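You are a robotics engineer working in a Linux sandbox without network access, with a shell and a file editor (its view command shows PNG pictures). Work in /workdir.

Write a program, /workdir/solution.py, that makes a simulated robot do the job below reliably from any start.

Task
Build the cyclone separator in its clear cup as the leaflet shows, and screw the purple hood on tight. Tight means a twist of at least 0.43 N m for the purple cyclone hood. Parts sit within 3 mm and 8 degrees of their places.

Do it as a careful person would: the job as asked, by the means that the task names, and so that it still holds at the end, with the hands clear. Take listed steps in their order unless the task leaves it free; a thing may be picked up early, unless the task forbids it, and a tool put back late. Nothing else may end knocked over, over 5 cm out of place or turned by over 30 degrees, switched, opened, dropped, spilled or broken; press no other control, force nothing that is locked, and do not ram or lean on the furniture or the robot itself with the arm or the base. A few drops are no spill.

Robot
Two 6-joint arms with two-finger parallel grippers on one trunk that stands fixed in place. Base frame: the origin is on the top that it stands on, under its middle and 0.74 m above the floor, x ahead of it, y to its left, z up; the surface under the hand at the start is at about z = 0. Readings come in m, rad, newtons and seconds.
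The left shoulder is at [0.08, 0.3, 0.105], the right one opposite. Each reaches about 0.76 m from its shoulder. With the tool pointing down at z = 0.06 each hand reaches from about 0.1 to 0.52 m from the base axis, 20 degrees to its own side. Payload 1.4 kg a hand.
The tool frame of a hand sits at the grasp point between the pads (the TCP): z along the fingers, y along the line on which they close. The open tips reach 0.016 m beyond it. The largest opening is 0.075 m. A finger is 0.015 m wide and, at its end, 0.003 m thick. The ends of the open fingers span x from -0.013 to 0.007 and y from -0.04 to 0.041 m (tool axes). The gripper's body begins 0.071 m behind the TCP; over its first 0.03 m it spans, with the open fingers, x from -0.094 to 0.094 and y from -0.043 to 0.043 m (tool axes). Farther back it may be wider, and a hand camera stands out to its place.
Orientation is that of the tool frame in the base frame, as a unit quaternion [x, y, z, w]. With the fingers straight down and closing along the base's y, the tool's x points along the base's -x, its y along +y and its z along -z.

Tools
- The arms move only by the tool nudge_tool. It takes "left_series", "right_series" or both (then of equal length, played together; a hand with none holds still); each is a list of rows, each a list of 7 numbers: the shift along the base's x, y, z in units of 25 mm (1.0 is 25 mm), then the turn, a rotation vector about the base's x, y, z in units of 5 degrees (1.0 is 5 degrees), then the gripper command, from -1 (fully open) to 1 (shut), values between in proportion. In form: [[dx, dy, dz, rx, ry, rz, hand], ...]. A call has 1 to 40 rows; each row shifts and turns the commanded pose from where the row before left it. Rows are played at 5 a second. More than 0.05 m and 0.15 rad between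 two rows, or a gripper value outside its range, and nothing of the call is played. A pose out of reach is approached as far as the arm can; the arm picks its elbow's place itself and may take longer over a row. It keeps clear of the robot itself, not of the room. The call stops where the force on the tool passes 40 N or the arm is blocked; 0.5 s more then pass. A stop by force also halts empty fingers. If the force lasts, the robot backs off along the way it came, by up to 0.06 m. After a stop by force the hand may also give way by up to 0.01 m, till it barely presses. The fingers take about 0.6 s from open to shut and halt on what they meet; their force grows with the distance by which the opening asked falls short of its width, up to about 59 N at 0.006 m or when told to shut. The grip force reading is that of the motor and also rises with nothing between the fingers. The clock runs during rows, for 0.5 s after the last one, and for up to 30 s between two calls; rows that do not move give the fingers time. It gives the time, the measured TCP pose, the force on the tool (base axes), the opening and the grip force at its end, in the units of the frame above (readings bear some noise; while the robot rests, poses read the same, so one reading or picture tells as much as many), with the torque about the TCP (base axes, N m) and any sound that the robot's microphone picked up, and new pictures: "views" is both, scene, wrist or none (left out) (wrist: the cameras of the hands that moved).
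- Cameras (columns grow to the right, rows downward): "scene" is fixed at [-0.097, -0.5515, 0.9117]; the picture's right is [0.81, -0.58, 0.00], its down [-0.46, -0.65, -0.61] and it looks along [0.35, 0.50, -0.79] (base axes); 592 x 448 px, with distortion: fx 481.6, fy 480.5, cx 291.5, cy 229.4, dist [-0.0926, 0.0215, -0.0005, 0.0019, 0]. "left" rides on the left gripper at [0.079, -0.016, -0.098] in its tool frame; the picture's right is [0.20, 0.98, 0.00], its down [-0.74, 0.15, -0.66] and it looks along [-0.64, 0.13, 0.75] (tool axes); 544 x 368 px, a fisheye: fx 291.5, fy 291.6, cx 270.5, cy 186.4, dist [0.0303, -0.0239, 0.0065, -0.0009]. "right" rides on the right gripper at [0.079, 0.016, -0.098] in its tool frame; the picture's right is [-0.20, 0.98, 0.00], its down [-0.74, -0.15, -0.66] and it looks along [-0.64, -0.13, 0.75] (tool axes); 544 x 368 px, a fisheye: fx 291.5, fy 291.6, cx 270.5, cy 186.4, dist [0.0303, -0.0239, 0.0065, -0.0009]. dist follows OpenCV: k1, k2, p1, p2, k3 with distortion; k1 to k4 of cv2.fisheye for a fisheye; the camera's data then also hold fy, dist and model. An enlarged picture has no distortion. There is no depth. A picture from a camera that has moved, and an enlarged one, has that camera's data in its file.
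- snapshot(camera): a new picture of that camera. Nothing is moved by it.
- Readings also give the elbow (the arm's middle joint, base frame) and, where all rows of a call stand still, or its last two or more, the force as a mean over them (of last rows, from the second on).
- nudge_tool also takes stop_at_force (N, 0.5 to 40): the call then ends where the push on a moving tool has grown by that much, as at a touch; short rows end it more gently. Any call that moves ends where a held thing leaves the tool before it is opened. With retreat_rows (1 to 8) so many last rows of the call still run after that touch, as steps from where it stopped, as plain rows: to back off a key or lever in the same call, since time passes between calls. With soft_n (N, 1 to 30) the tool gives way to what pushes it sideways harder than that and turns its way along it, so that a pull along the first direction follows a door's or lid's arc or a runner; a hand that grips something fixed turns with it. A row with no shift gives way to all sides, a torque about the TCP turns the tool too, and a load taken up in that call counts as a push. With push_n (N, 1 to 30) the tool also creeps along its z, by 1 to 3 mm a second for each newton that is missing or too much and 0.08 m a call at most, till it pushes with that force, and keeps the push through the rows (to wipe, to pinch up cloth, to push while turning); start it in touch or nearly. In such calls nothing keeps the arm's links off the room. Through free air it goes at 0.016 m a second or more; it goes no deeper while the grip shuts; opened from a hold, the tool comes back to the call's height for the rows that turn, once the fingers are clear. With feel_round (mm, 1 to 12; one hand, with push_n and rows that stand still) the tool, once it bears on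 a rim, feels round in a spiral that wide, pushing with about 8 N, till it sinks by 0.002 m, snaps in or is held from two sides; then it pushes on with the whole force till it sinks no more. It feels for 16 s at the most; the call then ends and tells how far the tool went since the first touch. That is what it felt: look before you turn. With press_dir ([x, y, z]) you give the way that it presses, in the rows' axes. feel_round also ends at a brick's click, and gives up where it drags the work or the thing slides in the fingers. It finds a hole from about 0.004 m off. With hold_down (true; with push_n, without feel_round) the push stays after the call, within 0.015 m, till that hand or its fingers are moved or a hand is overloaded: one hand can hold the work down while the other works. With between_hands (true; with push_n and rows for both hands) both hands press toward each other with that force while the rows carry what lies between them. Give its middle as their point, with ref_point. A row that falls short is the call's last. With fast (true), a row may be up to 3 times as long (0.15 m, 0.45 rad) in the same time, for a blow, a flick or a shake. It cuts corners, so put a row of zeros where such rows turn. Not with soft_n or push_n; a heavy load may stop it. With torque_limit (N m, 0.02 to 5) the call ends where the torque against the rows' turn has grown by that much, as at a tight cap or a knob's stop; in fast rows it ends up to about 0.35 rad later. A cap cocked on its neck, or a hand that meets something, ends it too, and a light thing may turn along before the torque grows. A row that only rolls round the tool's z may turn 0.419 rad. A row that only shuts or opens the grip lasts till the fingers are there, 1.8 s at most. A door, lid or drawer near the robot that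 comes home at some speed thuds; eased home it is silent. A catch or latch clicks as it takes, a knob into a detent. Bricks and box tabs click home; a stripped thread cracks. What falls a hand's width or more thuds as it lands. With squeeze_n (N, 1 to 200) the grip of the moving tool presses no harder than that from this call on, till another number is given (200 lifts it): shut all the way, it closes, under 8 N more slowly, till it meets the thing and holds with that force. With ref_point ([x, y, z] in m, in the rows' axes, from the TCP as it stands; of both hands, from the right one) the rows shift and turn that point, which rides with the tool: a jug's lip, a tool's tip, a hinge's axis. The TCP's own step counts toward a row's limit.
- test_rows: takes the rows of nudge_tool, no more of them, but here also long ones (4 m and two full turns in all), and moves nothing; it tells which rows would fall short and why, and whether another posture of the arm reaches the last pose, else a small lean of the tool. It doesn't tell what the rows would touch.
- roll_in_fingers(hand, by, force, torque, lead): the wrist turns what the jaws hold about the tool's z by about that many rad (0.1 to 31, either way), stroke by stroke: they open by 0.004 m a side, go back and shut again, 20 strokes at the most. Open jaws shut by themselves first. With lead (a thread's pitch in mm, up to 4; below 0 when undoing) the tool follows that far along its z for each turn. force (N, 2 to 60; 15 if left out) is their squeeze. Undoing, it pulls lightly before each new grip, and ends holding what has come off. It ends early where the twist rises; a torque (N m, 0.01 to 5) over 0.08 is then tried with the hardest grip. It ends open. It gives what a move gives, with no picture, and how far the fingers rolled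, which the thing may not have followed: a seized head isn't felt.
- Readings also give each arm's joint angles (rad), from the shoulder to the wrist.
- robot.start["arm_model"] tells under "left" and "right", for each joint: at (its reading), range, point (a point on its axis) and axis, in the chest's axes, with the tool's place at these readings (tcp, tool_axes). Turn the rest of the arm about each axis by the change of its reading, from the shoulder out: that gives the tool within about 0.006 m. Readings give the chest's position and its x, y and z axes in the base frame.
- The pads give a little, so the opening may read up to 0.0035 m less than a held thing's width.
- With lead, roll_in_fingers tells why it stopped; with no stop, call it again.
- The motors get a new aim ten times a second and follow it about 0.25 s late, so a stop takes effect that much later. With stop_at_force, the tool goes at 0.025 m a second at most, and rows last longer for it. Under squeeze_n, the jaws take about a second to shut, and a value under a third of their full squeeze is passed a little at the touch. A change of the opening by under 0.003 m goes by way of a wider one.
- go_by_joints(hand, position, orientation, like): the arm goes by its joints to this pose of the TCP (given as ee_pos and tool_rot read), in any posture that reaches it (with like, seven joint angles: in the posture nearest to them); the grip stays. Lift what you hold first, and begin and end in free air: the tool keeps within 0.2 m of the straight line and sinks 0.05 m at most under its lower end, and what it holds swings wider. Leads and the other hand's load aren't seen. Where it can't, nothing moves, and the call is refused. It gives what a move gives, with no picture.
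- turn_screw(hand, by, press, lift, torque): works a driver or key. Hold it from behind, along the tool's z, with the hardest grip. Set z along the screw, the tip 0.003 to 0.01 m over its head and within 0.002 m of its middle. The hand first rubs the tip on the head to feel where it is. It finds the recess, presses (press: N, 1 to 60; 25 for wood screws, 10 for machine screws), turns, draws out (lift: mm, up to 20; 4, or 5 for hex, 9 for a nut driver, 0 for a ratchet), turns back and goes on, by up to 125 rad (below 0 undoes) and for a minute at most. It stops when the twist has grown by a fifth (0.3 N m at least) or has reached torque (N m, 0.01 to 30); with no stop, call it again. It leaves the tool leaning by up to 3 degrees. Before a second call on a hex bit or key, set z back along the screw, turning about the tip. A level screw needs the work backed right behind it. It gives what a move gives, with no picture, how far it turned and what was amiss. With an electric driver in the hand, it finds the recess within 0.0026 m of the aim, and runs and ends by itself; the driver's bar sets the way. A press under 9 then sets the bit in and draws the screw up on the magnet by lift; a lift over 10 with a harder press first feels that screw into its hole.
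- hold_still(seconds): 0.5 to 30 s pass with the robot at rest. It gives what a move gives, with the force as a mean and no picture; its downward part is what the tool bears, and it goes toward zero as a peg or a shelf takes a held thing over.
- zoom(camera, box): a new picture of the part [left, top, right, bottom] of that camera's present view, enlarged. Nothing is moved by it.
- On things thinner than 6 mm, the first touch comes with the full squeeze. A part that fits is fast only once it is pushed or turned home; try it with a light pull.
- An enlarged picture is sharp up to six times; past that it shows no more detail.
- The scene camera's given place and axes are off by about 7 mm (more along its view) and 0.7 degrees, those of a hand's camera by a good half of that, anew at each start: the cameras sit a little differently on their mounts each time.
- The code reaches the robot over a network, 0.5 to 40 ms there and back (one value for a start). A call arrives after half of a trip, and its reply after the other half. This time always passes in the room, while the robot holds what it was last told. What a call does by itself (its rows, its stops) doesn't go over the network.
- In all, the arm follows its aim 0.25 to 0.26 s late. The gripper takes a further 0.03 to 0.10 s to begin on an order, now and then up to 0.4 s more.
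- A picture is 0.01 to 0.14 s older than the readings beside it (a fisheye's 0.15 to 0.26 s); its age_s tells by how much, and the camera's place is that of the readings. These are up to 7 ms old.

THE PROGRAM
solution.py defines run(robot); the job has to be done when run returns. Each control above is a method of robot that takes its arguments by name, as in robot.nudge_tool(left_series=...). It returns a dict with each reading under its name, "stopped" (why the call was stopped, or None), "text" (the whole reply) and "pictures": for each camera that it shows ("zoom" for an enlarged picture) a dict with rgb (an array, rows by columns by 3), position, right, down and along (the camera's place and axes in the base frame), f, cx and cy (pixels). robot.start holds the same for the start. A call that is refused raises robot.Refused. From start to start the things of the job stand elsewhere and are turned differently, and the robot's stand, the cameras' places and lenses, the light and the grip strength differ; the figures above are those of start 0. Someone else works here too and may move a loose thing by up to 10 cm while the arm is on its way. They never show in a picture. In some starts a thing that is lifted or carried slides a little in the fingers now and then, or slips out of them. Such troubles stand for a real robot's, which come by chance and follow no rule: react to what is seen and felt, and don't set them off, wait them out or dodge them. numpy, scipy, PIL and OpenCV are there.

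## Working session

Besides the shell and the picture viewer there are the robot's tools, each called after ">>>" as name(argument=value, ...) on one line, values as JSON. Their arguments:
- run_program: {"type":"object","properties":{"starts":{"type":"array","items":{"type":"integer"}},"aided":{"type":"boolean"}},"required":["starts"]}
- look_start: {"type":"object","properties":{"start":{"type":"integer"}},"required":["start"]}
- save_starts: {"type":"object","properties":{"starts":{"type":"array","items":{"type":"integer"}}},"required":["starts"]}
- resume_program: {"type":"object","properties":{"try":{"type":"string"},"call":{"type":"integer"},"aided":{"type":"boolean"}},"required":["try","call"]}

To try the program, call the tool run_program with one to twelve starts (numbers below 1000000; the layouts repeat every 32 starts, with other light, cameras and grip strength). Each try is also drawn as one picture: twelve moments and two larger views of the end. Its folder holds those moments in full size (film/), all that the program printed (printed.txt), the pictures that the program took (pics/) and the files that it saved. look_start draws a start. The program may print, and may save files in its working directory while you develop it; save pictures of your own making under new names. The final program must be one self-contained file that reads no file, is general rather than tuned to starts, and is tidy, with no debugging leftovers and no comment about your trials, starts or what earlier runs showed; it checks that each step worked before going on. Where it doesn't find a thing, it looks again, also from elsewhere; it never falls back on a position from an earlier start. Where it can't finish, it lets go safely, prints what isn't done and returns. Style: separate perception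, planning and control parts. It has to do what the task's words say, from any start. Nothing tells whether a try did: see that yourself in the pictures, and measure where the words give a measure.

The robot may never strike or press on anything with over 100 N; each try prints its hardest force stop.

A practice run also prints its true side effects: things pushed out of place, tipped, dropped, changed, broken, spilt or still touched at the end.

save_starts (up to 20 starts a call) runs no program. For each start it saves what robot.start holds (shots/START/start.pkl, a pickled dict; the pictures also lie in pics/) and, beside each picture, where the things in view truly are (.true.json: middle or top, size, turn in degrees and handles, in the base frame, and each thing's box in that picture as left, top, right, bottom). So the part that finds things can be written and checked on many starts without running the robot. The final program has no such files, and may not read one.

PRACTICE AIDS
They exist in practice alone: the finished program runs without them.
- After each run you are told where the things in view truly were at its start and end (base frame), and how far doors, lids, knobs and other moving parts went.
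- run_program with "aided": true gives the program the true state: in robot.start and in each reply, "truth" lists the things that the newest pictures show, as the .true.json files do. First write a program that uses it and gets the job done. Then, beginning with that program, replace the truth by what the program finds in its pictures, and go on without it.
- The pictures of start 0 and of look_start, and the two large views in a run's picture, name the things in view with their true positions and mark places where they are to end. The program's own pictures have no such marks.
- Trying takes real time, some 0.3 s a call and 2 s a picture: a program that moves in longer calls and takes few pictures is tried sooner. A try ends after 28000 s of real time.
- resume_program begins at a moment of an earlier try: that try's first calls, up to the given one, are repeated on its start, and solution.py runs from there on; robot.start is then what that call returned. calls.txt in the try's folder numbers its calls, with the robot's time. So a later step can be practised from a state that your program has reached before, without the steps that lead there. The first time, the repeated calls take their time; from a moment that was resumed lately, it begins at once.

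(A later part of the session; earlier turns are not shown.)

```bash
cd /workdir; cat src/a_geometry.py src/b_shapes.py src/c1_views.py
```

```text
"""Builds the cyclone separator in its cup and screws the hood on.

The file has five parts: geometry (poses, kinematics, the parts' shapes),
perception (finding things in pictures, calibrating the arms), planning
(grasps and collision-free paths), control (moves, grips, screwing) and the
job that ties them together. Units are metres and radians; poses are 4x4
matrices in the base frame, and most helpers also take stacks of them.
"""
import itertools
from dataclasses import dataclass, field, replace
from functools import cached_property

import cv2
import numpy as np
from scipy.optimize import linear_sum_assignment
from scipy.spatial.transform import Rotation

MM = 0.001
DEG = np.pi / 180


class Trouble(Exception):
    """A step did not work; it may be tried again."""


# =============================================================================
# Geometry: poses
# =============================================================================

def shift(x=0.0, y=0.0, z=0.0):
    x, y, z = np.broadcast_arrays(x, y, z)
    pose = np.zeros(x.shape + (4, 4)) + np.eye(4)
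    pose[..., 0, 3], pose[..., 1, 3], pose[..., 2, 3] = x, y, z
    return pose


def turn(axis, angle):
    i, j = (axis + 1) % 3, (axis + 2) % 3
    pose = np.zeros(np.shape(angle) + (4, 4)) + np.eye(4)
    pose[..., i, i] = pose[..., j, j] = np.cos(angle)
    pose[..., j, i] = np.sin(angle)
    pose[..., i, j] = -np.sin(angle)
    return pose


def rx(angle):
    return turn(0, angle)


def ry(angle):
    return turn(1, angle)


def rz(angle):
    return turn(2, angle)


inv = np.linalg.inv
norm = np.linalg.norm


def place(pose):
    return pose[..., :3, 3]


def apply(pose, points):
    """The points (n x 3) carried by each pose."""
    return points @ pose[..., :3, :3].swapaxes(-1, -2) + pose[..., None, :3, 3]


def frame(axes, origin):
    """The pose with these three axes (made square) and this origin."""
    u, _, vt = np.linalg.svd(np.array(axes, float).T)
    pose = shift(*origin)
    pose[:3, :3] = u @ vt
    return pose


def twist(step, centre):
    """Shift by step[:3] and turn by the rotation vector step[3:] about centre."""
    step = np.asarray(step, float)
    rotation = Rotation.from_rotvec(step[..., 3:].reshape(-1, 3)).as_matrix()
    pose = np.zeros(step.shape[:-1] + (4, 4)) + np.eye(4)
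    pose[..., :3, :3] = rotation.reshape(step.shape[:-1] + (3, 3))
    pose[..., :3, 3] = centre + step[..., :3] - pose[..., :3, :3] @ centre
    return pose


def gap(to, start):
    """The shift and rotation vector that lead from one pose to another."""
    rotation = to[..., :3, :3] @ start[..., :3, :3].swapaxes(-1, -2)
    vector = Rotation.from_matrix(rotation.reshape(-1, 3, 3)).as_rotvec()
    return np.concatenate([place(to) - place(start),
                           vector.reshape(rotation.shape[:-1])], -1)


def line(start, end, count=8):
    """Poses evenly spaced on the straight way, both ends included."""
    steps = np.linspace(0, 1, count)[:, None] * gap(end, start)
    return twist(steps, place(start)) @ start


def tilt(pose):
    return np.arccos(np.clip(pose[..., 2, 2], -1, 1))


def heading(pose):
    return np.arctan2(pose[1, 0] - pose[0, 1], pose[0, 0] + pose[1, 1])


def levelled(pose, height=0.0):
    return shift(*place(pose)[:2], height) @ rz(heading(pose))


def wrap(angle, period=2 * np.pi):
    return (angle + period / 2) % period - period / 2


def grid(*axes):
    """All combinations of the values, as one flat array for each axis."""
    return [values.ravel() for values in np.meshgrid(*axes, indexing="ij")]


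def span(limit, step):
    count = round(limit / step)
    return np.arange(-count, count + 1) * step


# =============================================================================
# Geometry: the arms
# =============================================================================

SIDE = {"left": 1.0, "right": -1.0}
BASE = np.array([0.06, 0.30, 0.105])
SHOULDER, UPPER_ARM, FOREARM, WRIST, CRANK = 0.02, 0.264, 0.2523, 0.074, 0.2402
FLANGE_TO_TCP = shift(0.044, 0, 0.1663)
JOINT_LOW = np.array([-2.58, -1.535, 0.035, -1.5359, 0.035, -2.059])
JOINT_HIGH = np.array([3.019, 2.059, 3.054, 1.5359, 3.1067, 2.059])
SAG = np.array([(0, 0.4, 0, 0, 0, 0), (0, 0.25, 0.2, 0, 0, 0), (0, 0.07, 0.07, 0.65, 0, 0)]) * DEG
FULL_OPENING = 0.075
DOWN = np.diag([-1.0, 1.0, -1.0, 1.0])


def pointing(yaw, pitch, roll=0.0):
    """The tool facing along yaw, its fingers pitched outward from straight down."""
    return rz(yaw) @ ry(-pitch) @ rx(roll) @ DOWN


def link_poses(side, joints):
    """Poses of the upper arm, the forearm, the wrist link and the tool."""
    q = np.moveaxis(joints, -1, 0)
    upper = shift(*BASE * (1, side, 1)) @ rz(-side * q[0]) @ shift(SHOULDER) @ ry(q[1])
    fore = upper @ shift(z=UPPER_ARM) @ ry(q[2] - CRANK)
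    wrist = fore @ shift(z=FOREARM) @ ry(q[3] + CRANK)
    flange = wrist @ shift(z=WRIST) @ rx(-side * (q[4] - np.pi / 2)) @ rz(-side * q[5])
    return upper, fore, wrist, flange @ FLANGE_TO_TCP


def forward(side, joints):
    return link_poses(side, joints)[3]


def backward(side, tool):
    """The joint angles for tool poses; NaN where they are too far away."""
    x, y, z = np.moveaxis(place(tool @ inv(FLANGE_TO_TCP)) - BASE * (1, side, 1), -1, 0)
    azimuth = np.arctan2(y, x)
    local = rz(-azimuth) @ tool
    sway = -np.arcsin(np.clip(local[..., 1, 2], -1, 1))
    slope = np.arctan2(local[..., 0, 2], local[..., 2, 2]) % (2 * np.pi)
    rest = rx(-sway) @ ry(-slope) @ local
    roll = np.arctan2(rest[..., 1, 0], rest[..., 0, 0])
    out = np.hypot(x, y) - SHOULDER - WRIST * np.sin(slope)
    up = z - WRIST * np.cos(slope)
    cosine = (out ** 2 + up ** 2 - UPPER_ARM ** 2 - FOREARM ** 2) / (2 * UPPER_ARM * FOREARM)
    bend = np.arccos(np.where(np.abs(cosine) < 1, cosine, np.nan))
    lean = np.arctan2(out, up) - np.arctan2(FOREARM * np.sin(bend),
                                            UPPER_ARM + FOREARM * np.cos(bend))
    return np.stack([-side * azimuth, lean, bend + CRANK, slope - lean - bend - CRANK,
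                     np.pi / 2 - side * sway, -side * roll], -1)


def joint_room(joints):
    """The least distance to a joint limit; negative where there is no solution."""
    room = np.minimum(joints - JOINT_LOW, JOINT_HIGH - joints).min(-1)
    return np.nan_to_num(room, nan=-1.0)


def sag(joints):
    """How far the three lifting joints give under the arm's own weight."""
    levers = np.sin(np.cumsum(joints[..., 1:4], -1) - (0, CRANK, 0))
    return levers @ SAG


class ArmModel:
    """Where the tool and the hand camera truly are for given joint readings.

    The 18 errors are six joint offsets, a twist of the arm's base and a twist
    of the camera on its mount.
    """

    def __init__(self, side, mount, errors=np.zeros(18)):
        self.side, self.nominal_mount, self.errors = side, mount, errors
        self.foot = BASE * (1, side, 0)
        self.base = twist(errors[6:12], self.foot)
        self.mount = twist(errors[12:], place(mount)) @ mount

    def changed(self, step):
        return ArmModel(self.side, self.nominal_mount, self.errors + step)

    def links(self, joints):
        true = joints + self.errors[:6] + sag(joints)
        return [self.base @ pose for pose in link_poses(self.side, true)]

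    def tool(self, joints):
        return self.links(joints)[3]

    def camera(self, joints):
        return self.tool(joints) @ self.mount

    def solve(self, tool):
        joints = backward(self.side, inv(self.base) @ tool) - self.errors[:6]
        return joints - sag(joints)


# =============================================================================
# Geometry: the things (sizes in millimetres, z up from each thing's foot)
# =============================================================================

SMOOTH = 0


def circle(radius, count, z=0.0):
    angle = np.arange(count) * 2 * np.pi / count
    return np.c_[radius * np.cos(angle), radius * np.sin(angle), np.full(count, z)]


def dabs(*rings):
    """Points on level circles (r, z) that show a thing's colour from any side."""
    return np.vstack([circle(r, 8, z) for r, z in rings]) * MM


def six(radius, size, z):
    return [(x, y, z, size) for x, y, _ in circle(radius, 6)]


def box_edges(box):
    corners = list(itertools.product(*box))
    return [(a, b) for a, b in itertools.combinations(corners, 2)
            if np.count_nonzero(np.subtract(a, b)) == 1 and b[2] == box[2][1]]


def outside(*beyond):
    """Distance to a block, from how far a point lies beyond each pair of its faces."""
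    return (np.sqrt(sum(np.maximum(b, 0) ** 2 for b in beyond))
            + np.minimum(np.max(beyond, 0), 0))


class Shape:
    """A turned profile and boxes, with the edges that a camera sees on them.

    profile: (r, z) points up the outside and down the inside; a third value
    marks one without a visible crease. holes, rings: level circles (x, y, z, r),
    those of holes going right through. For collision checks only: bands (inner r,
    outer r, low z, high z) that enclose the profile, and blocks (further boxes).
    """

    def __init__(self, profile=(), holes=(), rings=(), boxes=(), lines=(), bands=(), blocks=()):
        def metres(values, *shape):
            return np.array(values, float).reshape(-1, *shape) * MM

        creases = [(0, 0, p[1], p[0]) for p in profile if p[0] and len(p) == 2]
        self.profile = metres([p[:2] for p in profile], 2)
        self.holes = metres(holes, 4)
        self.rings = metres([*rings, *holes, *creases], 4)
        self.boxes = metres(boxes, 3, 2)
        self.lines = metres([*lines, *(e for box in boxes for e in box_edges(box))], 2, 3)
        self.bands = metres(bands, 4)
        self.blocks = metres([*boxes, *blocks], 3, 2)
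        self.hull = np.vstack(
            [circle(r * part, int(r * part / 0.002) + 1, z) for _, r, low, high in self.bands
             for part, z in ((1, low), (0.7, low), (0.35, low), (1, high))]
            + [list(itertools.product(*box)) for box in self.blocks])
        self.middle = (self.hull.min(0) + self.hull.max(0)) / 2
        self.size = norm(self.hull - self.middle, axis=1).max()
        self.radius = self.bands[:, 1].max(initial=0)

    def distance(self, points):
        x, y, z = points.T
        r = np.hypot(x, y)
        return np.min(
            [outside(np.maximum(r - outer, inner - r if inner else -1),
                     np.maximum(low - z, z - high)) for inner, outer, low, high in self.bands]
            + [outside(*np.maximum(box[:, 0] - points, points - box[:, 1]).T)
               for box in self.blocks], 0)

    def outline(self, eye):
        """The straight sides of the profile as seen from the eye."""
        sides = []
        for (r0, z0), (r1, z1) in zip(self.profile, self.profile[1:]):
            if z1 - z0 > 0.0035:
                cosine = (r0 + (r1 - r0) * (eye[2] - z0) / (z1 - z0)) / (norm(eye[:2]) + 1e-9)
                if abs(cosine) < 0.95:
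                    for angle in np.arctan2(eye[1], eye[0]) + np.arccos(cosine) * np.r_[1, -1]:
                        c, s = np.cos(angle), np.sin(angle)
                        sides.append(np.array([[r0 * c, r0 * s, z0], [r1 * c, r1 * s, z1]]))
        return sides

    def edges(self, eye, step):
        """Points along all edges, and the edges' directions there."""
        points, directions = [], []
        for x, y, z, r in self.rings:
            unit = circle(1, max(10, int(2 * np.pi * r / step)))
            points.append(unit * r + (x, y, z))
            directions.append(np.cross((0, 0, 1), unit))
        for a, b in [*self.lines, *self.outline(eye)]:
            count = max(1, int(norm(b - a) / step))
            points.append(a + (b - a) * (np.arange(count)[:, None] + 0.5) / count)
            directions.append(np.tile((b - a) / norm(b - a), (count, 1)))
        return np.vstack(points), np.vstack(directions)

    def hides(self, points, eye):
        """Which points this shape hides from the eye."""
        rays = eye - points
        far = norm(rays, axis=1)
        rays = rays / far[:, None]
        rays[np.abs(rays) < 1e-9] = 1e-9
        hidden = np.zeros(len(points), bool)
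        skin = 0.05 * MM

        def between(t):
            return (t > 0.4 * MM) & (t < far)

        for (r0, z0), (r1, z1) in zip(self.profile, self.profile[1:]):
            if z0 == z1:
                t = (z0 - points[:, 2]) / rays[:, 2]
                hit = points[:, :2] + t[:, None] * rays[:, :2]
                r = norm(hit, axis=1)
                solid = (norm(hit[:, None] - self.holes[:, :2], axis=2) > self.holes[:, 3]).all(1)
                hidden |= between(t) & solid & ((r - r0) * (r - r1) <= 0)
                continue
            slope = (r1 - r0) / (z1 - z0)
            r = r0 + slope * (points[:, 2] - z0) - skin * np.sign(z1 - z0)
            a = (rays[:, :2] ** 2).sum(1) - (slope * rays[:, 2]) ** 2
            b = (points[:, :2] * rays[:, :2]).sum(1) - r * slope * rays[:, 2]
            square = b * b - a * ((points[:, :2] ** 2).sum(1) - r * r)
            for root in np.sqrt(np.maximum(square, 0)) * np.c_[[1, -1]]:
                t = (root - b) / a
                z = points[:, 2] + t * rays[:, 2]
                hidden |= (square > 0) & between(t) & ((z - z0) * (z - z1) <= 0)
        for box in self.boxes:
            t = (box.T[:, None] + skin * np.r_[1, -1][:, None, None] - points) / rays
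            enter, leave = t.min(0).max(1), t.max(0).min(1)
            hidden |= (leave > np.maximum(enter, 0.4 * MM)) & (enter < far)
        return hidden


@dataclass(frozen=True, eq=False)
class Kind:
    """A kind of thing; for a part also how it is gripped and where it goes (mm)."""
    name: str
    shape: Shape
    colour: str = ""
    dabs: np.ndarray = None
    period: float = 0.0     # the turn after which it looks the same; 0 if round
    tips: float = 0.0       # height of the fingertips on it
    width: float = 0.0      # what the fingers read when they hold it
    aside: float = 0.0      # distance of a pinched wall from its axis
    squeeze: float = 200.0  # newtons
    seat: float = 0.0       # height of its foot when it is built in
    entry: float = 0.0      # height of its foot when it first has to fit closely
    clear: float = 0.0      # height of its foot for passing over the assembly
    lying: tuple = ()       # tilt (degrees) and height of its foot when on its side


TUBE = Kind(
    "grey dust tube",
    Shape([(20.1, 0, SMOOTH), (25.5, 0), (25.5, 43.2), (23, 43.2, SMOOTH), (23, 65.7),
           (22, 67, SMOOTH), (20.1, 67), (20.1, 0, SMOOTH)], bands=[(0, 25.5, 0, 67)]),
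    "grey", dabs((17, 14), (17, 32), (17, 52)),
    tips=49, width=45, seat=14, entry=34, clear=104, lying=(90, 25.5))
SKIRT = Kind(
    "orange dust skirt",
    Shape([(50, 0), (50, 3), (27, 15.5), (27, 28), (23.6, 28), (23.6, 13), (50, 0, SMOOTH)],
          bands=[(0, 50, 0, 6), (0, 44, 6, 13), (0, 30, 13, 28)]),
    "orange", dabs((44, 6), (34, 12)),
< truncated lines 386-559 >
...gb"].shape[:2]
        self.focal = np.array([picture["f"], picture.get("fy", picture["f"])])
        self.centre = np.array([picture["cx"], picture["cy"]])
        self.model, self.dist = picture.get("model"), picture.get("dist")

    def pixels(self, points):
        flat, depth = points[..., :2], points[..., 2:]
        if self.model == "fisheye":
            r = norm(flat, axis=-1, keepdims=True) + 1e-12
            angle = np.minimum(np.arctan2(r, depth), 1.6)
            flat = flat / r * angle * np.polyval([*self.dist[::-1], 1], angle ** 2)
        else:
            flat = flat / np.maximum(depth, 1e-4)
            if self.model:
                k1, k2, p1, p2, k3 = self.dist
                x, y = flat[..., :1], flat[..., 1:]
                r2 = x * x + y * y
                flat = (flat * (np.polyval([k3, k2, k1, 1], r2) + 2 * p1 * y + 2 * p2 * x)
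                        + r2 * (p2, p1))
        return flat * self.focal + self.centre

    def inside(self, pixels, border=3):
        return ((pixels > border) & (pixels < np.subtract((self.width, self.height), border + 1))
                ).all(-1)

    def box_round(self, points, least):
        """A square box inside the picture that holds as many of the points as it can."""
        size = np.array([self.width, self.height])
        pixels = np.clip(self.pixels(points), 0, size)
        low, high = pixels.min(0), pixels.max(0)
        half = np.clip((high - low).max() / 2 + 4, least / 2, size.min() / 2)
        middle = np.clip((low + high) / 2, half, size - half)
        return [int(value) for value in (*(middle - half), *(middle + half))]


def reported_pose(picture):
    return frame([picture["right"], picture["down"], picture["along"]], picture["position"])


class View:
    """A picture, its camera's pose, and which of its pixels the robot covers."""

    def __init__(self, picture, pose, covers):
        self.picture, self.lens, self.pose = picture, Lens(picture), pose
        self.covered = np.zeros(picture["rgb"].shape[:2], np.uint8)
        self.table_tint, self.likenesses, self.edges = None, {}, {}
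        for balls in covers:
            self.cover(balls)

    def cover(self, balls):
        centres = apply(inv(self.pose), balls[:, :3])
        ahead = centres[:, 2] > balls[:, 3] + 0.01
        if ahead.any():
            sphere = np.vstack([circle(1.08, 8), circle(0.75, 4, 0.75), circle(0.75, 4, -0.75)])
            outline = self.lens.pixels(centres[ahead, None] + balls[ahead, 3:, None] * sphere)
            hull = cv2.convexHull(np.clip(outline, -9000, 9000).reshape(-1, 2).astype(np.int32))
            cv2.fillConvexPoly(self.covered, hull, 1)
            cv2.polylines(self.covered, [hull], True, 1, 5)

    def project(self, points):
        return self.lens.pixels((points - place(self.pose)) @ self.pose[:3, :3])

    def scale(self, point):
        """Pixels to the metre at that point."""
        return self.lens.focal[0] / norm(point - place(self.pose), axis=-1)

    def index(self, pixels):
        rounded = np.clip(pixels + 0.5, 0, (self.lens.width - 1, self.lens.height - 1)).astype(int)
        return rounded[..., 1], rounded[..., 0]

    def shows(self, points):
        pixels = self.project(points)
        return self.lens.inside(pixels) & (self.covered[self.index(pixels)] == 0)

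    def unhidden(self, points, things):
        """Which of the points (n x 3) are in view with none of the things before them."""
        seen, eye = self.shows(points), place(self.pose)
        rays = points - eye
        for thing in things:
            shape, middle = thing.kind.shape, thing.middle - eye
            along = np.clip(rays @ middle / (rays * rays).sum(1), 0, 1)
            near = seen & (norm(rays * along[:, None] - middle, axis=1) < shape.size)
            if near.any():
                local = apply(inv(thing.pose), np.vstack([eye, points[near]]))
                seen[near] = ~shape.hides(local[1:], local[0])
        return seen

    @cached_property
    def smooth(self):
        return cv2.GaussianBlur(self.picture["rgb"].astype(np.float32), (0, 0), 0.7)

    def measure_table(self, points):
        """The table's tint, taken as that of the bluer among these points; None if few show."""
        points = points[self.shows(points)]
        if len(points) < 100:
            return None
        found = tints(self.smooth[self.index(self.project(points))])
        low, high = np.percentile(found[:, 0], (10, 35))
        return np.median(found[(found[:, 0] >= low) & (found[:, 0] <= high)], 0)

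    def likeness(self, colour, points):
        """How much the picture has that colour at the points, and which of them it shows."""
        if colour not in self.likenesses:
            seen = tints(self.smooth[::2, ::2]) - self.table_tint
            like, table = (np.exp(-0.5 * (((seen - mean) / spread) ** 2).sum(-1))
                           for mean, spread in (COLOURS[colour], COLOURS["table"]))
            self.likenesses[colour] = (like / (like + table + 0.04)).astype(np.float16)
        pixels = self.project(points)
        rows, columns = self.index(pixels)
        shown = self.lens.inside(pixels) & (self.covered[rows, columns] == 0)
        return self.likenesses[colour][rows // 2, columns // 2] * shown, shown

    def coarseness(self, point):
        """By how much the picture is shrunk for a first search round that point."""
        return int(np.clip(round(self.scale(point) / 1300), 2, 6))

    def edge_maps(self, shrink):
        """For twelve directions, how much of an edge lies near each pixel of the shrunk picture."""
        if shrink not in self.edges:
            image = cv2.GaussianBlur(self.smooth, (0, 0), 0.4 * shrink)
            dx, dy = (cv2.Sobel(image, cv2.CV_32F, i, 1 - i) * shrink / 8 for i in (1, 0))
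            xx, xy, yy, level = (
                cv2.resize(values.sum(2), None, None, 1 / shrink, 1 / shrink, cv2.INTER_AREA)
                for values in (dx * dx, dx * dy, dy * dy, image / 3))
            strength = (xx + yy) / (level + 40) ** 2
            strength /= strength + 0.08 ** 2
            angle = np.arctan2(2 * xy, xx - yy) / 2
            maps = []
            for direction in np.arange(12, dtype=np.float32) * np.pi / 12:
                near = cv2.GaussianBlur(strength * np.cos(angle - direction) ** 12, (0, 0), 0.9)
                maps.append(1.5 * (near - 0.7 * cv2.blur(near, (15, 15))))
            self.edges[shrink] = np.array(maps, np.float16)
        return self.edges[shrink]

    def edge_score(self, pixels, normals, shrink):
        """How well each set of pixels lies on edges that run across the normals."""
        direction = np.round(np.arctan2(normals[:, 1], normals[:, 0]) / (np.pi / 12)).astype(int)
        rows, columns = self.index(pixels)
        usable = self.lens.inside(pixels) & (self.covered[rows, columns] == 0)
        maps = self.edge_maps(shrink)
        values = maps[direction % 12, np.minimum(rows // shrink, maps.shape[1] - 1),
                      np.minimum(columns // shrink, maps.shape[2] - 1)]
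        return (values * usable).sum(-1, dtype=float)

    def edges_across(self, pixels, normals, width):
        """Offsets along each normal of the four strongest edges, and their strengths."""
        offsets = np.arange(-width - 2, width + 3.0)
        spots = pixels[:, None] + normals[:, None] * offsets[:, None]
        sideways = normals[:, None, ::-1] * (1.2, -1.2)
        colours = sum(cv2.remap(self.smooth, (spots + k * sideways).astype(np.float32), None,
                                cv2.INTER_CUBIC, borderMode=cv2.BORDER_REPLICATE)
                      for k in (-1, 0, 1)) / 3
        slope = norm(colours[:, 2:] - colours[:, :-2], axis=2)
        before, here, after = slope[:, :-2], slope[:, 1:-1], slope[:, 2:]
        exact = offsets[2:-2] + (before - after) / 2 / np.minimum(before - 2 * here + after, -1e-6)
        contrast = here / (colours[:, 2:-2].mean(2) + 40)
        peak = (here > before) & (here >= after) & (contrast > 0.025)
        strength = peak * contrast ** 2 / (contrast ** 2 + 0.08 ** 2)
        best = np.argsort(-strength, axis=1)[:, :4]
        return np.take_along_axis(exact, best, 1), np.take_along_axis(strength, best, 1)


# =============================================================================
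# Perception: laying the shapes' edges on those in the pictures
# =============================================================================

class Outline:
    """The edge points of some things that one view should show."""

    def __init__(self, view, things, others):
        points, directions = [], []
        for thing in things:
            eye = place(inv(thing.pose) @ view.pose)
            step = min(5 / view.scale(thing.middle), thing.kind.shape.size / 6)
            local, along = thing.kind.shape.edges(eye, max(step, thing.kind.shape.size / 40))
            points.append(apply(thing.pose, local))
            directions.append(along @ thing.pose[:3, :3].T)
        points, directions = np.vstack(points), np.vstack(directions)
        seen = view.unhidden(points, [*things, *others])
        self.view, self.points = view, points[seen]
        self.pixels = view.project(self.points)
        tangents = view.project(self.points + 1e-4 * directions[seen]) - self.pixels
        self.normals = tangents[:, ::-1] * (-1, 1) / (norm(tangents, axis=1, keepdims=True) + 1e-12)

    def search(self, width):
        self.offsets, self.strengths = self.view.edges_across(self.pixels, self.normals, width)

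    def compare(self, motion, centre, spread):
        """For each moved point: its distance to an edge, a weight, and a Jacobian row."""
        points = apply(motion, self.points)
        moved = ((self.view.project(points + 1e-5 * np.eye(4, 3, -1)[:, None]) - self.pixels)
                 * self.normals).sum(-1)
        misses = self.offsets - moved[0][:, None]
        weights = self.strengths * np.exp(-0.5 * (misses / spread) ** 2)
        total = weights.sum(1) + 1e-12
        sure = np.minimum(1, 1.5 * (weights * self.strengths).sum(1) / total)
        slopes = (moved[1:] - moved[0]).T / 1e-5
        return ((weights * misses).sum(1) / total, sure * total / (total + 0.15),
                np.c_[slopes, np.cross(points - centre, slopes)])


@dataclass
class Fit:
    pose: np.ndarray            # where the first of the things turned out to be
    motion: np.ndarray          # what moves them all there
    support: float = 0.0        # the share of their edges that was found
    count: int = 0              # how many edge points were in view
    information: np.ndarray = field(default_factory=lambda: np.zeros((6, 6)))

    @property
    def worth(self):
        return self.support * self.count / (self.count + 20)


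def outlines(views, things, others, motion):
    moved = [thing.at(motion @ thing.pose) for thing in things]
    found = (Outline(view, moved, others) for view in views)
    return [outline for outline in found if len(outline.points) >= 8]


def refine(views, things, others, centre, doubt, motion):
    """Improves a motion of the things; doubt is the covariance of a twist round centre."""
    trust, anchor, first = inv(doubt), shift(*centre), things[0]
    shrink = max(view.coarseness(first.middle) for view in views)
    spin = np.r_[0, 0, 0, (motion @ first.pose)[:3, 2]]
    no_spin = np.outer(spin, spin) * (0 if first.kind.period else 1e10)     # for round things
    for width in sorted({3 * shrink, 6, 3}, reverse=True):
        seen, start = outlines(views, things, others, motion), motion
        if not seen:
            return Fit(first.pose, np.eye(4))
        for outline in seen:
            outline.search(width)
        for spread in np.geomspace(width / 2, max(width / 5, 0.7), 4):
            pivot = place(motion @ anchor)
            rows = [outline.compare(motion @ inv(start), pivot, spread) for outline in seen]
            misses, weights, jacobian = map(np.concatenate, zip(*rows))
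            weighted = jacobian.T * weights / spread ** 2 / max(1, weights.sum() / 60)
            information = weighted @ jacobian
            pull = weighted @ misses - trust @ gap(motion @ anchor, anchor)
            motion = twist(np.linalg.solve(information + trust + no_spin, pull), pivot) @ motion
    pose = motion @ first.pose
    if not first.kind.period:
        pose = pose @ rz(-heading(inv(first.pose) @ pose))
    return Fit(pose, motion, weights.mean(), len(weights), information)


def promising(views, things, others, motions, count):
    """The few distinct motions that put most edges of the things on edges in the views."""
    seen = outlines(views, things, others, np.eye(4))
    if not seen:
        return
    scores, total = np.zeros(len(motions)), sum(len(outline.points) for outline in seen)
    for outline in seen:
        view, step = outline.view, 1 + total * len(motions) // 800000
        shrink = view.coarseness(things[0].middle)
        pixels = view.project(apply(motions, outline.points[::step]))
        scores += step * view.edge_score(pixels, outline.normals[::step], shrink) / (total + 20)
    probe = view.project(apply(motions, outline.points[::len(outline.points) // 8]))
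    for _ in range(count):
        best = scores.argmax()
        if np.isfinite(scores[best]):
            yield scores[best], motions[best]
        scores[norm(probe - probe[best], axis=2).max(1) < 3 * shrink] = -np.inf


def align(views, options, others, doubt, trials, centre=None, tries=2):
    """Finds which option (a list of things) matches the views best, and how it must move.

    The trials are twists to start from; they and the doubt are about the centre,
    or about the middle of an option's first thing.
    """
    starts = []
    for things in options:
        pivot = things[0].middle if centre is None else centre
        starts += [(score, things, pivot, motion) for score, motion
                   in promising(views, things, others, twist(trials, pivot), tries)]
    starts.sort(key=lambda start: -start[0])
    best = Fit(options[0][0].pose, np.eye(4))
    for _, things, pivot, motion in starts[:tries]:
        fit = refine(views, things, others, pivot, doubt, motion)
        if fit.worth > 0.7 * best.worth:
            again = refine(views, things, others, pivot, doubt, fit.motion)
            best = max(best, fit, again, key=lambda fit: fit.worth)
    return best


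def doubts(*sigmas, axes=np.eye(4)):
    """The covariance of a twist from six spreads (mm, degrees) along the given axes."""
    root = np.kron(np.eye(2), axes[:3, :3]) * np.array(sigmas) * np.repeat([MM, DEG], 3)
    return root @ root.T


def trial_twists(x=(0,), y=(0,), z=(0,), about_x=(0,), about_y=(0,), about_z=(0,), axes=np.eye(4)):
    """All combinations of shifts (mm) and turns (degrees) along the given axes."""
    steps = np.c_[tuple(grid(x, y, z, about_x, about_y, about_z))] * np.repeat([MM, DEG], 3)
    return (steps.reshape(-1, 3) @ axes[:3, :3].T).reshape(-1, 6)
```

```bash
cd /workdir; sed -n 155,306p src/b_shapes.py; sed -n 1,25p src/c1_views.py
```

```text
    Shape([(20.1, 0, SMOOTH), (25.5, 0), (25.5, 43.2), (23, 43.2, SMOOTH), (23, 65.7),
           (22, 67, SMOOTH), (20.1, 67), (20.1, 0, SMOOTH)], bands=[(0, 25.5, 0, 67)]),
    "grey", dabs((17, 14), (17, 32), (17, 52)),
    tips=49, width=45, seat=14, entry=34, clear=104, lying=(90, 25.5))
SKIRT = Kind(
    "orange dust skirt",
    Shape([(50, 0), (50, 3), (27, 15.5), (27, 28), (23.6, 28), (23.6, 13), (50, 0, SMOOTH)],
          bands=[(0, 50, 0, 6), (0, 44, 6, 13), (0, 30, 13, 28)]),
    "orange", dabs((44, 6), (34, 12)),
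    tips=18, width=52.7, seat=45, entry=89, clear=104)
SHROUD = Kind(
    "mesh shroud",
    Shape([(46, 0), (48.6, 0), (48.6, 24, SMOOTH), (55.2, 24), (57, 30, SMOOTH), (60.5, 30),
           (60.5, 32), (56, 32, SMOOTH), (56, 50), (54.4, 50), (53, 33.2, SMOOTH), (46, 33.2),
           (46, 0, SMOOTH)], bands=[(46, 49, 0, 24), (46, 60.5, 24, 33), (53, 56, 33, 50)]),
    "black", dabs((48, 14), (56, 30), (55, 42)),
    tips=37, width=3, aside=54.5, seat=59, entry=89, clear=104)
DECK = Kind(
    "white cone deck",
    Shape([(0, 0), (52, 0), (52, 6), (7.9, 6), (7.9, 19.4), (0, 19.4)], holes=six(35, 10, 6),
          rings=six(35, 10, 0), bands=[(0, 52, 0, 6), (0, 8, 6, 20)]),
    "white", dabs((48, 6), (18, 6)),
    period=60 * DEG, tips=9, width=14.5, seat=92, entry=109, clear=124)
CONE = Kind(
    "yellow cyclone cone",
    Shape([(0, 0), (4.4, 0), (9.5, 24, SMOOTH), (9.5, 30, SMOOTH), (12, 30), (12, 54), (9.1, 54),
           (9.1, 27, SMOOTH), (0, 27)], bands=[(0, 9.5, 0, 30), (0, 12, 30, 54)]),
    "yellow", dabs((3, 16), (6, 31), (6, 44)),
    tips=42, width=22.3, squeeze=15, seat=68, entry=98, clear=138, lying=(76, 4.3))
DISC = Kind(
    "blue vortex disc",
    Shape([(0, 9), (50, 9), (50, 12.3), (10.9, 12.3), (10.9, 32.5), (8.4, 36), (0, 36)],
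          holes=six(35.2, 3.9, 12.5), bands=[(0, 50, 0, 13), (0, 11, 13, 36)]),
    "blue", dabs((44, 13), (22, 13)),
    period=60 * DEG, tips=19, width=20.4, seat=113, entry=122, clear=138)
CARTRIDGE = Kind(
    "small pleated cartridge",
    Shape([(11.5, 0, SMOOTH), (27, 0), (27, 3.7), (27, 26.6), (27, 30), (12.6, 30),
           (11.5, 29, SMOOTH), (11.5, 0, SMOOTH)], bands=[(0, 27, 0, 30)]),
    "charcoal", dabs((20, 8), (20, 26)),
    tips=12, width=52.9, seat=126, entry=149, clear=164, lying=(90, 27))
HOOD = Kind(
    "purple cyclone hood",
    Shape([(0, 0), (65, 0), (65, 12.2), (65, 53.5), (34.2, 81.8), (20.4, 81.8), (20.4, 106),
           (15.8, 106), (15.8, 81.8, SMOOTH), (0, 81.8)],
          bands=[(0, 65, 0, 58), (0, 58, 58, 70), (0, 45, 70, 82), (0, 21, 82, 106)]),
    "purple", dabs((52, 25), (48, 55)),
    tips=85, width=40.1, seat=85.5, entry=109, clear=174)
BUILD_ORDER = [TUBE, SKIRT, SHROUD, DECK] + 6 * [CONE] + [DISC, CARTRIDGE, HOOD]
HOLE_CIRCLE = 35 * MM
THREAD_LEAD = 4.3 * MM / (2 * np.pi)

JIG = Kind(
    "jig with the clear cup",
    Shape([(0, 10.2), (61, 10.2), (61, 21.2), (0, 21.2)],
          rings=[(x, y, 9.7, 3.9) for x in (-68, 92) for y in (-68, 68)]
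          + [(0, 0, 89, 61), (0, 0, 89.6, 58)],
          boxes=[((-78, 102), (-78, 78), (0, 8.6))] + [(x, y, (8.6, 25)) for x, y in (
              ((-73.5, -61.8), (-13.8, 13.8)), ((-13.8, 13.8), (61.8, 73.5)),
              ((-13.8, 13.8), (-73.5, -61.8)), ((61.5, 90), (9.8, 21.4)),
              ((61.5, 90), (-21.4, -9.8)))],
          bands=[(58, 61, 9, 89), (0, 58, 9, 21)],
          blocks=[((61, 93), (-9, 9), (9, 80)), ((93, 102), (-13, 13), (9, 25))]),
    "wood", np.c_[tuple(grid((-66, -45, 45, 66), (-66, -52, 52, 66), [9]))] * MM, period=2 * np.pi)
STAND_HOLES = [(x, y, 40, 10) for x in (-25, 25) for y in (-50, 0, 50)]
STAND = Kind("cone stand", Shape(rings=STAND_HOLES, boxes=[((-50, 50), (-75, 75), (0, 40))]),
             "wood", dabs((42, 15), (42, 38), (8, 40)), period=np.pi)
MAST = Kind("camera mast", Shape(bands=[(0, 52, 0, 45), (0, 35, 45, 90), (0, 15, 90, 200)]))
MAST_COVERS = [np.array(balls) * MM for balls in (
    [(0, 0, 25, 52)], [(0, 0, 60, 28), (-160, 0, 540, 28)], [(-110, 0, 650, 95)])]
ARM_FOOT = Kind("foot of an arm", Shape(blocks=[((-38, 38), (-100, 100), (0, 20))],
                                        bands=[(0, 48, 0, 140)]))
LEAFLET_ZONE = Kind("zone of the leaflet, behind the jig", Shape(
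    blocks=[((247 + z * 0.566, 460), (-212, 212), (z, z + 22)) for z in range(0, 265, 22)]))
NEIGHBOUR_ZONES = Kind("neighbouring workplaces, beside the jig", Shape(
    blocks=[(x, sorted((side * y, side * 1200)), (0, top)) for side in (-1, 1)
            for x, y, top in (((-200, 500), 465, 65), ((170, 500), 620, 280))]))

FINGER_ROWS = [(12.5, 2.5, (2, -6)), (6, 3, (1.5, -6, -14)), (-2, 3.5, (1, -10, -23)),
               (-13, 4.5, (0, -12, -24, -36)), (-28, 8, (-3, -22, -41, -60)),
               (-48, 13, (-10, -33, -56, -79))]
FINGER_EDGES = [((4.8, 40.8, 13.7), (4.3, 45.7, -12.3)), ((4.3, 45.7, -12.3), (3.2, 62.1, -48.9)),
                ((4.7, 37.7, 14.1), (-6.5, 37.1, 12.0)), ((-6.5, 37.1, 12.0), (-56.9, 41.4, -27.2))]
OPEN_FINGERS = Kind("open fingers", Shape(
    lines=np.vstack([FINGER_EDGES, np.multiply(FINGER_EDGES, (1, -1, 1))]),
    blocks=[((-57, 5), (-62, 62), (-49, 15))]))
PAD = np.array([-2, 0, 10]) * MM


def finger_balls(opening):
    """Balls (x, y, z, r) in the tool frame that fill the two fingers."""
    return np.array([(x, side * (opening / MM / 2 + r), z, r) for side in (-1, 1)
                     for z, r, places in FINGER_ROWS for x in places]) * MM


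def hand_balls(side):
    """Balls in the tool frame that fill the gripper's body (12) and its camera (3)."""
    rails = [(x, y, -76, 18) for x in (-12, -44, -78) for y in (-42, 0, 42)]
    motor = [(-44, 0, z, 36) for z in (-110, -140, -170)]
    camera = [(15, -8 * side, -120, 16), (50, -12 * side, -120, 16), (87, -18 * side, -107, 27)]
    return np.array(rails + motor + camera) * MM


def along_z(radius, start, end, x=0.0):
    return np.array([(x, 0, z, radius) for z in np.linspace(start, end, 7)]) * MM


LINK_BALLS = [along_z(40, 45, 264), along_z(42, 0, 252, -12),
              np.array([(0, 0, 0, 42), (0, 0, 40, 40), (0, 0, 74, 40), (-48, 0, 74, 36)]) * MM]


def moved_balls(pose, balls):
    centres = apply(pose, balls[:, :3])
    return np.concatenate([centres, np.broadcast_to(balls[:, 3:], centres[..., :1].shape)], -1)


def arm_balls(model, joints):
    """Balls in the base frame that fill a whole arm, but for its fingers."""
    parts = zip(model.links(joints), LINK_BALLS + [hand_balls(model.side)])
    return np.concatenate([moved_balls(pose, balls) for pose, balls in parts], -2)


def arm_covers(model, joints, opening, margin):
    """Groups of balls whose hulls cover an arm in a picture; the last is its camera."""
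    *links, tool = model.links(joints)
    groups = [moved_balls(pose, balls) for pose, balls in zip(links, LINK_BALLS)]
    groups.append(moved_balls(model.base @ shift(*model.foot), along_z(48, 20, 100)))
    for finger in np.split(finger_balls(opening), 2):
        groups += [moved_balls(tool, part) for part in (finger[:12], finger[8:])]
    groups += np.split(moved_balls(tool, hand_balls(model.side)), [12])
    return [balls + (0, 0, 0, margin) for balls in groups]


@dataclass(eq=False)
class Thing:
    kind: Kind
    pose: np.ndarray
    fixed: bool = False

    @property
    def middle(self):
        return apply(self.pose, self.kind.shape.middle[None])[0]

    @property
    def hull(self):
        return apply(self.pose, self.kind.shape.hull)

    def distance(self, points):
        return self.kind.shape.distance(apply(inv(self.pose), points))

    def at(self, pose):
        return Thing(self.kind, pose, self.fixed)


# =============================================================================
# Perception: pictures
# =============================================================================

# Log red/green, log blue/green and log brightness against the table: means, then spreads.
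COLOURS = {
    "table": ((0, 0, 0), (0.04, 0.04, 0.45)),
    "grey": ((0.11, -0.05, -0.4), (0.05, 0.06, 0.6)),
    "black": ((0.11, -0.04, -1.2), (0.08, 0.08, 0.45)),
    "charcoal": ((0.16, -0.06, -0.65), (0.06, 0.06, 0.35)),
    "white": ((0.19, -0.13, 0.5), (0.07, 0.07, 0.25)),
    "wood": ((0.39, -0.46, -0.05), (0.08, 0.1, 0.4)),
    "yellow": ((0.4, -1.25, -0.4), (0.12, 0.3, 0.7)),
    "orange": ((0.87, -0.8, -0.3), (0.18, 0.3, 0.5)),
    "blue": ((-0.33, 0.41, -0.35), (0.13, 0.13, 0.4)),
    "purple": ((0.53, 0.57, -0.6), (0.17, 0.2, 0.5)),
}


def tints(rgb):
    red, green, blue = np.moveaxis(np.log(rgb + 6), -1, 0)
    return np.stack([red - green, blue - green, (red + green + blue) / 3], -1)
```

```bash
cd /workdir; cat src/c2_finding.py
```

```text
# =============================================================================
# Perception: finding and measuring things
# =============================================================================

SURE = 0.55     # the edge support from which a fit is believed
SCENE_CAMERA_DOUBT = doubts(15, 15, 15, 0.8, 0.8, 0.8)
HAND_CAMERA_DOUBT = doubts(30, 30, 30, 6, 6, 6)


def table_points(centre, half_x, half_y, step):
    x, y = grid(centre[0] + span(half_x, step), centre[1] + span(half_y, step))
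    return np.c_[x, y, np.zeros(len(x))]


def colour_share(views, thing, others):
    """How much of its colour the views show on the thing, and how much of it they show."""
    points = apply(thing.pose, thing.kind.dabs)
    like, shown = 0.0, 0.0
    for view in views:
        seen = view.unhidden(points, others)
        like += (view.likeness(thing.kind.colour, points)[0] * seen).mean(dtype=float)
        shown += seen.mean()
    return like / (shown + 0.2), shown


def colour_peaks(views, kind, region, taken, lying):
    """Places in the region (centre, half sizes) that have the kind's colour, best first."""
    size, radius = kind.shape.size, kind.shape.radius
    points = dabs((radius / MM / 2, radius / MM)) if lying else kind.dabs
    places = table_points(*region, np.clip(size / 7, 0.005, 0.02))
    for thing in taken:
        places = places[thing.distance(places + (0, 0, 0.008)) > 0.6 * radius]
    like, shown = np.zeros((2, len(places)))
    for view in views:
        near = view.lens.inside(view.project(places), -40)
        values, seen = view.likeness(kind.colour, places[near, None] + points)
        like[near] += values.mean(1, dtype=float)
        shown[near] += seen.mean(1)
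    share = like / (shown + 0.2)
    while len(share) and share.max() > 0.2:
        best = places[share.argmax()]
        yield best
        share[norm(places - best, axis=1) < max(0.35 * size, 0.018)] = 0


def resting_poses(kind, spot, lying):
    """The ways that a thing may rest on the table at the spot."""
    if lying:
        slope, foot = kind.lying
        middle = kind.shape.middle[2]
        return (shift(*spot) @ rz(np.arange(0, 360, 15) * DEG)
                @ shift(-middle * np.sin(slope * DEG), 0, foot * MM) @ ry(slope * DEG))
    yaws = span(np.pi / 2 if kind is STAND else 30 * DEG, 15 * DEG) if kind.period else [0]
    return shift(*spot) @ rz(yaws)


def best_views(views, thing, others, count=3):
    """The views that show most of the thing, and largest."""
    points = apply(thing.pose, thing.kind.dabs)
    worth = [view.unhidden(points, others).mean() ** 2 * min(view.scale(thing.middle), 1500)
             for view in views]
    return [views[i] for i in np.argsort(worth)[::-1][:count] if worth[i] > 0.3 * max(worth)]


def fit_on_table(views, kind, spot, others, lying):
    """The resting pose near the spot that matches best, and how well (0 to 1)."""
    options = [[Thing(kind, pose)] for pose in resting_poses(kind, spot, lying)]
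    reach = np.clip(kind.shape.size / MM * 0.3, 16 if lying else 12, 45)
    shifts = span(reach, max(2, reach / 10))
    turns = span(5, 2.5 if kind.shape.size > 0.08 else 5) if kind.period else (0,)
    best = (0.0, None)
    for view in best_views(views, options[0][0], others):
        fit = align([view], options, others, doubts(30, 30, 1, 0.3, 0.3, 15),
                    trial_twists(shifts, shifts, about_z=turns), tries=3)
        share = colour_share([view], Thing(kind, fit.pose), others)[0]
        score = fit.support * min(1, 0.4 + share) * fit.count / (fit.count + 6)
        best = max(best, (score, fit.pose), key=lambda pair: pair[0])
        if not 0.3 < score < SURE + 0.1:
            break
    return best


def collide(a, b):
    """Whether two things overlap too much for both to be there."""
    return (a.distance(b.middle[None])[0] < 0.004 * (a.kind is b.kind) - 0.002
            or b.distance(a.middle[None])[0] < -0.002
            or min(a.distance(b.hull).min(), b.distance(a.hull).min()) < -0.009)


def find(views, kind, count, region, others):
    """Up to so many things of the kind on the table, none of them where the others are."""
    found, doubtful = [], []

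    def accept(thing):
        if len(found) < count and not any(collide(thing, other) for other in others + found):
            found.append(thing)

    for lying in (False, True) if kind.lying else (False,):
        peaks = colour_peaks(views, kind, region, others + found, lying)
        for spot in itertools.islice(peaks, 2 * count + (3 if lying else 10)):
            if len(found) == count:
                return found
            score, pose = fit_on_table(views, kind, spot, others + found, lying)
            if score > SURE + 0.1:
                accept(Thing(kind, pose))
            elif score > SURE - 0.1:
                doubtful.append((score, Thing(kind, pose)))
    for _, thing in sorted(doubtful, key=lambda pair: -pair[0]):
        accept(thing)
    return found


def has_left(views, thing, others):
    """Whether the views show the thing's place, and the thing is not there."""
    share, shown = colour_share(views, thing, others)
    return shown > 0.6 and share < 0.2


def measure_loose(view, thing, others):
    """Where a thing on the table appears in a close view."""
    level = tilt(thing.pose) < 45 * DEG
    turns = span(9, 3) if thing.kind.period or not level else (0,)
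    shifts = span(14, 1)
    return align([view], [[thing]], others, doubts(15, 15, 3.5, 0.8, 0.8, 10),
                 trial_twists(shifts, shifts, span(6, 3), about_z=turns), tries=4)


def measure_held(view, thing, others, tool):
    """Where a part in the fingers appears; it may have slid and swung between the pads."""
    options = [[thing.at(twist(np.r_[0, 0, 0, tool[:3, 1] * swing], place(tool)) @ thing.pose)]
               for swing in span(16, 8) * DEG]
    trials = trial_twists(span(8, 1), span(3, 1), span(9, 1.5), about_y=span(3, 3), axes=tool)
    near = align([view], [[thing]], others, doubts(3, 2, 3, 2, 3, 2, axes=tool), trials,
                 place(tool))
    if near.support > SURE + 0.1:
        return near
    far = align([view], options, others, doubts(8, 4, 8, 4, 6, 4, axes=tool), trials,
                place(tool), tries=4)
    return far if far.support > near.support + 0.04 else near


def measure_seated(views, thing, others):
    """Where a part in the assembly appears; it may sit high or askew."""
    turns = span(4, 4)
    trials = trial_twists(span(5, 1), span(5, 1), (-1.5, 0, 1.5, 3, 5, 7), turns, turns)
    return align(views, [[thing]], others, doubts(4, 4, 4, 3, 3, 4), trials, tries=3)


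def measure_assembly(view, fixed, others):
    """How far from its believed place the assembly appears in a hand camera's view."""
    shifts = span(6, 0.75)
    fit = align([view], [fixed], others, doubts(2, 2, 2, 0.35, 0.35, 0.35),
                trial_twists(shifts, shifts, span(3, 1.5), axes=view.pose), place(view.pose))
    return fit if fit.support > SURE - 0.1 and fit.count > 25 else Fit(fixed[0].pose, np.eye(4))


def measure_camera(view, jig, reach, doubt):
    """The true pose of a camera whose aim is within reach (degrees) of what is thought."""
    turns = span(reach, max(reach / 20, 0.05))
    trials = trial_twists(z=span(2 * reach, 2 * reach), about_x=turns, about_y=turns,
                          about_z=span(0.6 * reach, 0.2 * reach), axes=view.pose)
    fit = align([view], [[jig]], [], doubt, trials, place(view.pose), 3)
    return inv(fit.motion) @ view.pose, fit


def measure_tcp(views, mount):
    """Where the grasp point lies in a hand camera's frame, from views of the open fingers."""
    views = [View(view.picture, mount, []) for view in views]
    shifts = span(10, 1)
    fit = align(views, [[Thing(OPEN_FINGERS, np.eye(4))]], [], doubts(5, 5, 5, 0.5, 0.5, 0.5),
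                trial_twists(shifts, shifts, span(10, 2)), place(mount))
    return place(inv(mount) @ fit.motion) if fit.support > SURE else None


# =============================================================================
# Perception: calibrating an arm
# =============================================================================

ERROR_SPREAD = np.r_[np.array([0.8, 0.8, 0.8, 3.5, 2, 3]) * DEG, np.array([22, 22, 12]) * MM,
                     np.array([0.5, 0.5, 0.1]) * DEG, [4 * MM] * 3, [0.4 * DEG] * 3]
JOINT_NOISE = np.array([0.14, 0.06, 0.06, 0.1, 0.1, 0.15]) * DEG


def camera_slopes(model, joints):
    """How the camera's pose changes with each of the model's errors."""
    camera = model.camera(joints)
    return np.stack([gap(model.changed(step).camera(joints), camera) / 1e-5
                     for step in 1e-5 * np.eye(18)], -1)


def sighting_noise(slopes):
    loose = slopes[..., :6] * JOINT_NOISE
    return loose @ loose.swapaxes(-1, -2) + doubts(0.5, 0.5, 0.5, 0.1, 0.1, 0.1)


class Calibration:
    """Fits an arm's errors to the poses at which its camera was seen to be."""

    def __init__(self, model):
        self.model = model
        self.covariance = np.diag(ERROR_SPREAD ** 2)
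        self.sightings = []
        self.tcp = None

    @property
    def done(self):
        return len(self.sightings) >= 3 and self.tcp is not None

    def add(self, joints, camera, information):
        self.sightings.append((joints, camera, inv(information + inv(HAND_CAMERA_DOUBT))))
        self.solve()

    def solve(self):
        joints, cameras, covariances = map(np.array, zip(*self.sightings))
        for _ in range(5):
            slopes = camera_slopes(self.model, joints)
            misses = gap(cameras, self.model.camera(joints))
            trust = inv(covariances + sighting_noise(slopes))
            oddness = np.einsum("ni,nij,nj->n", misses, trust, misses)
            trust /= np.maximum(1, oddness / max(20, 3 * np.median(oddness)))[:, None, None] ** 2
            information = (np.einsum("nia,nij,njb->ab", slopes, trust, slopes)
                           + np.diag(ERROR_SPREAD ** -2))
            pull = (np.einsum("nia,nij,nj->a", slopes, trust, misses)
                    - self.model.errors / ERROR_SPREAD ** 2)
            if self.tcp is not None:
                now = place(inv(self.model.mount))
                slope = np.array([place(inv(self.model.changed(step).mount)) - now
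                                  for step in 1e-5 * np.eye(18)]) / 1e-5
                information += slope @ slope.T / (0.5 * MM) ** 2
                pull += slope @ (self.tcp - now) / (0.5 * MM) ** 2
            self.covariance = inv(information)
            self.model = self.model.changed(self.covariance @ pull)

    def doubt(self, joints):
        """The expected error of the camera's aim, in degrees."""
        slopes = camera_slopes(self.model, joints)
        spread = np.diag(slopes @ self.covariance @ slopes.T)
        return np.sqrt(spread[:3].sum() / 0.3 ** 2 + spread[3:].sum()) / DEG

    def gain(self, joints):
        """How much a sighting from each posture would tell."""
        slopes = camera_slopes(self.model, joints)
        expected = slopes @ self.covariance @ slopes.swapaxes(-1, -2)
        return np.linalg.slogdet(np.eye(6) + expected @ inv(sighting_noise(slopes)))[1]
```

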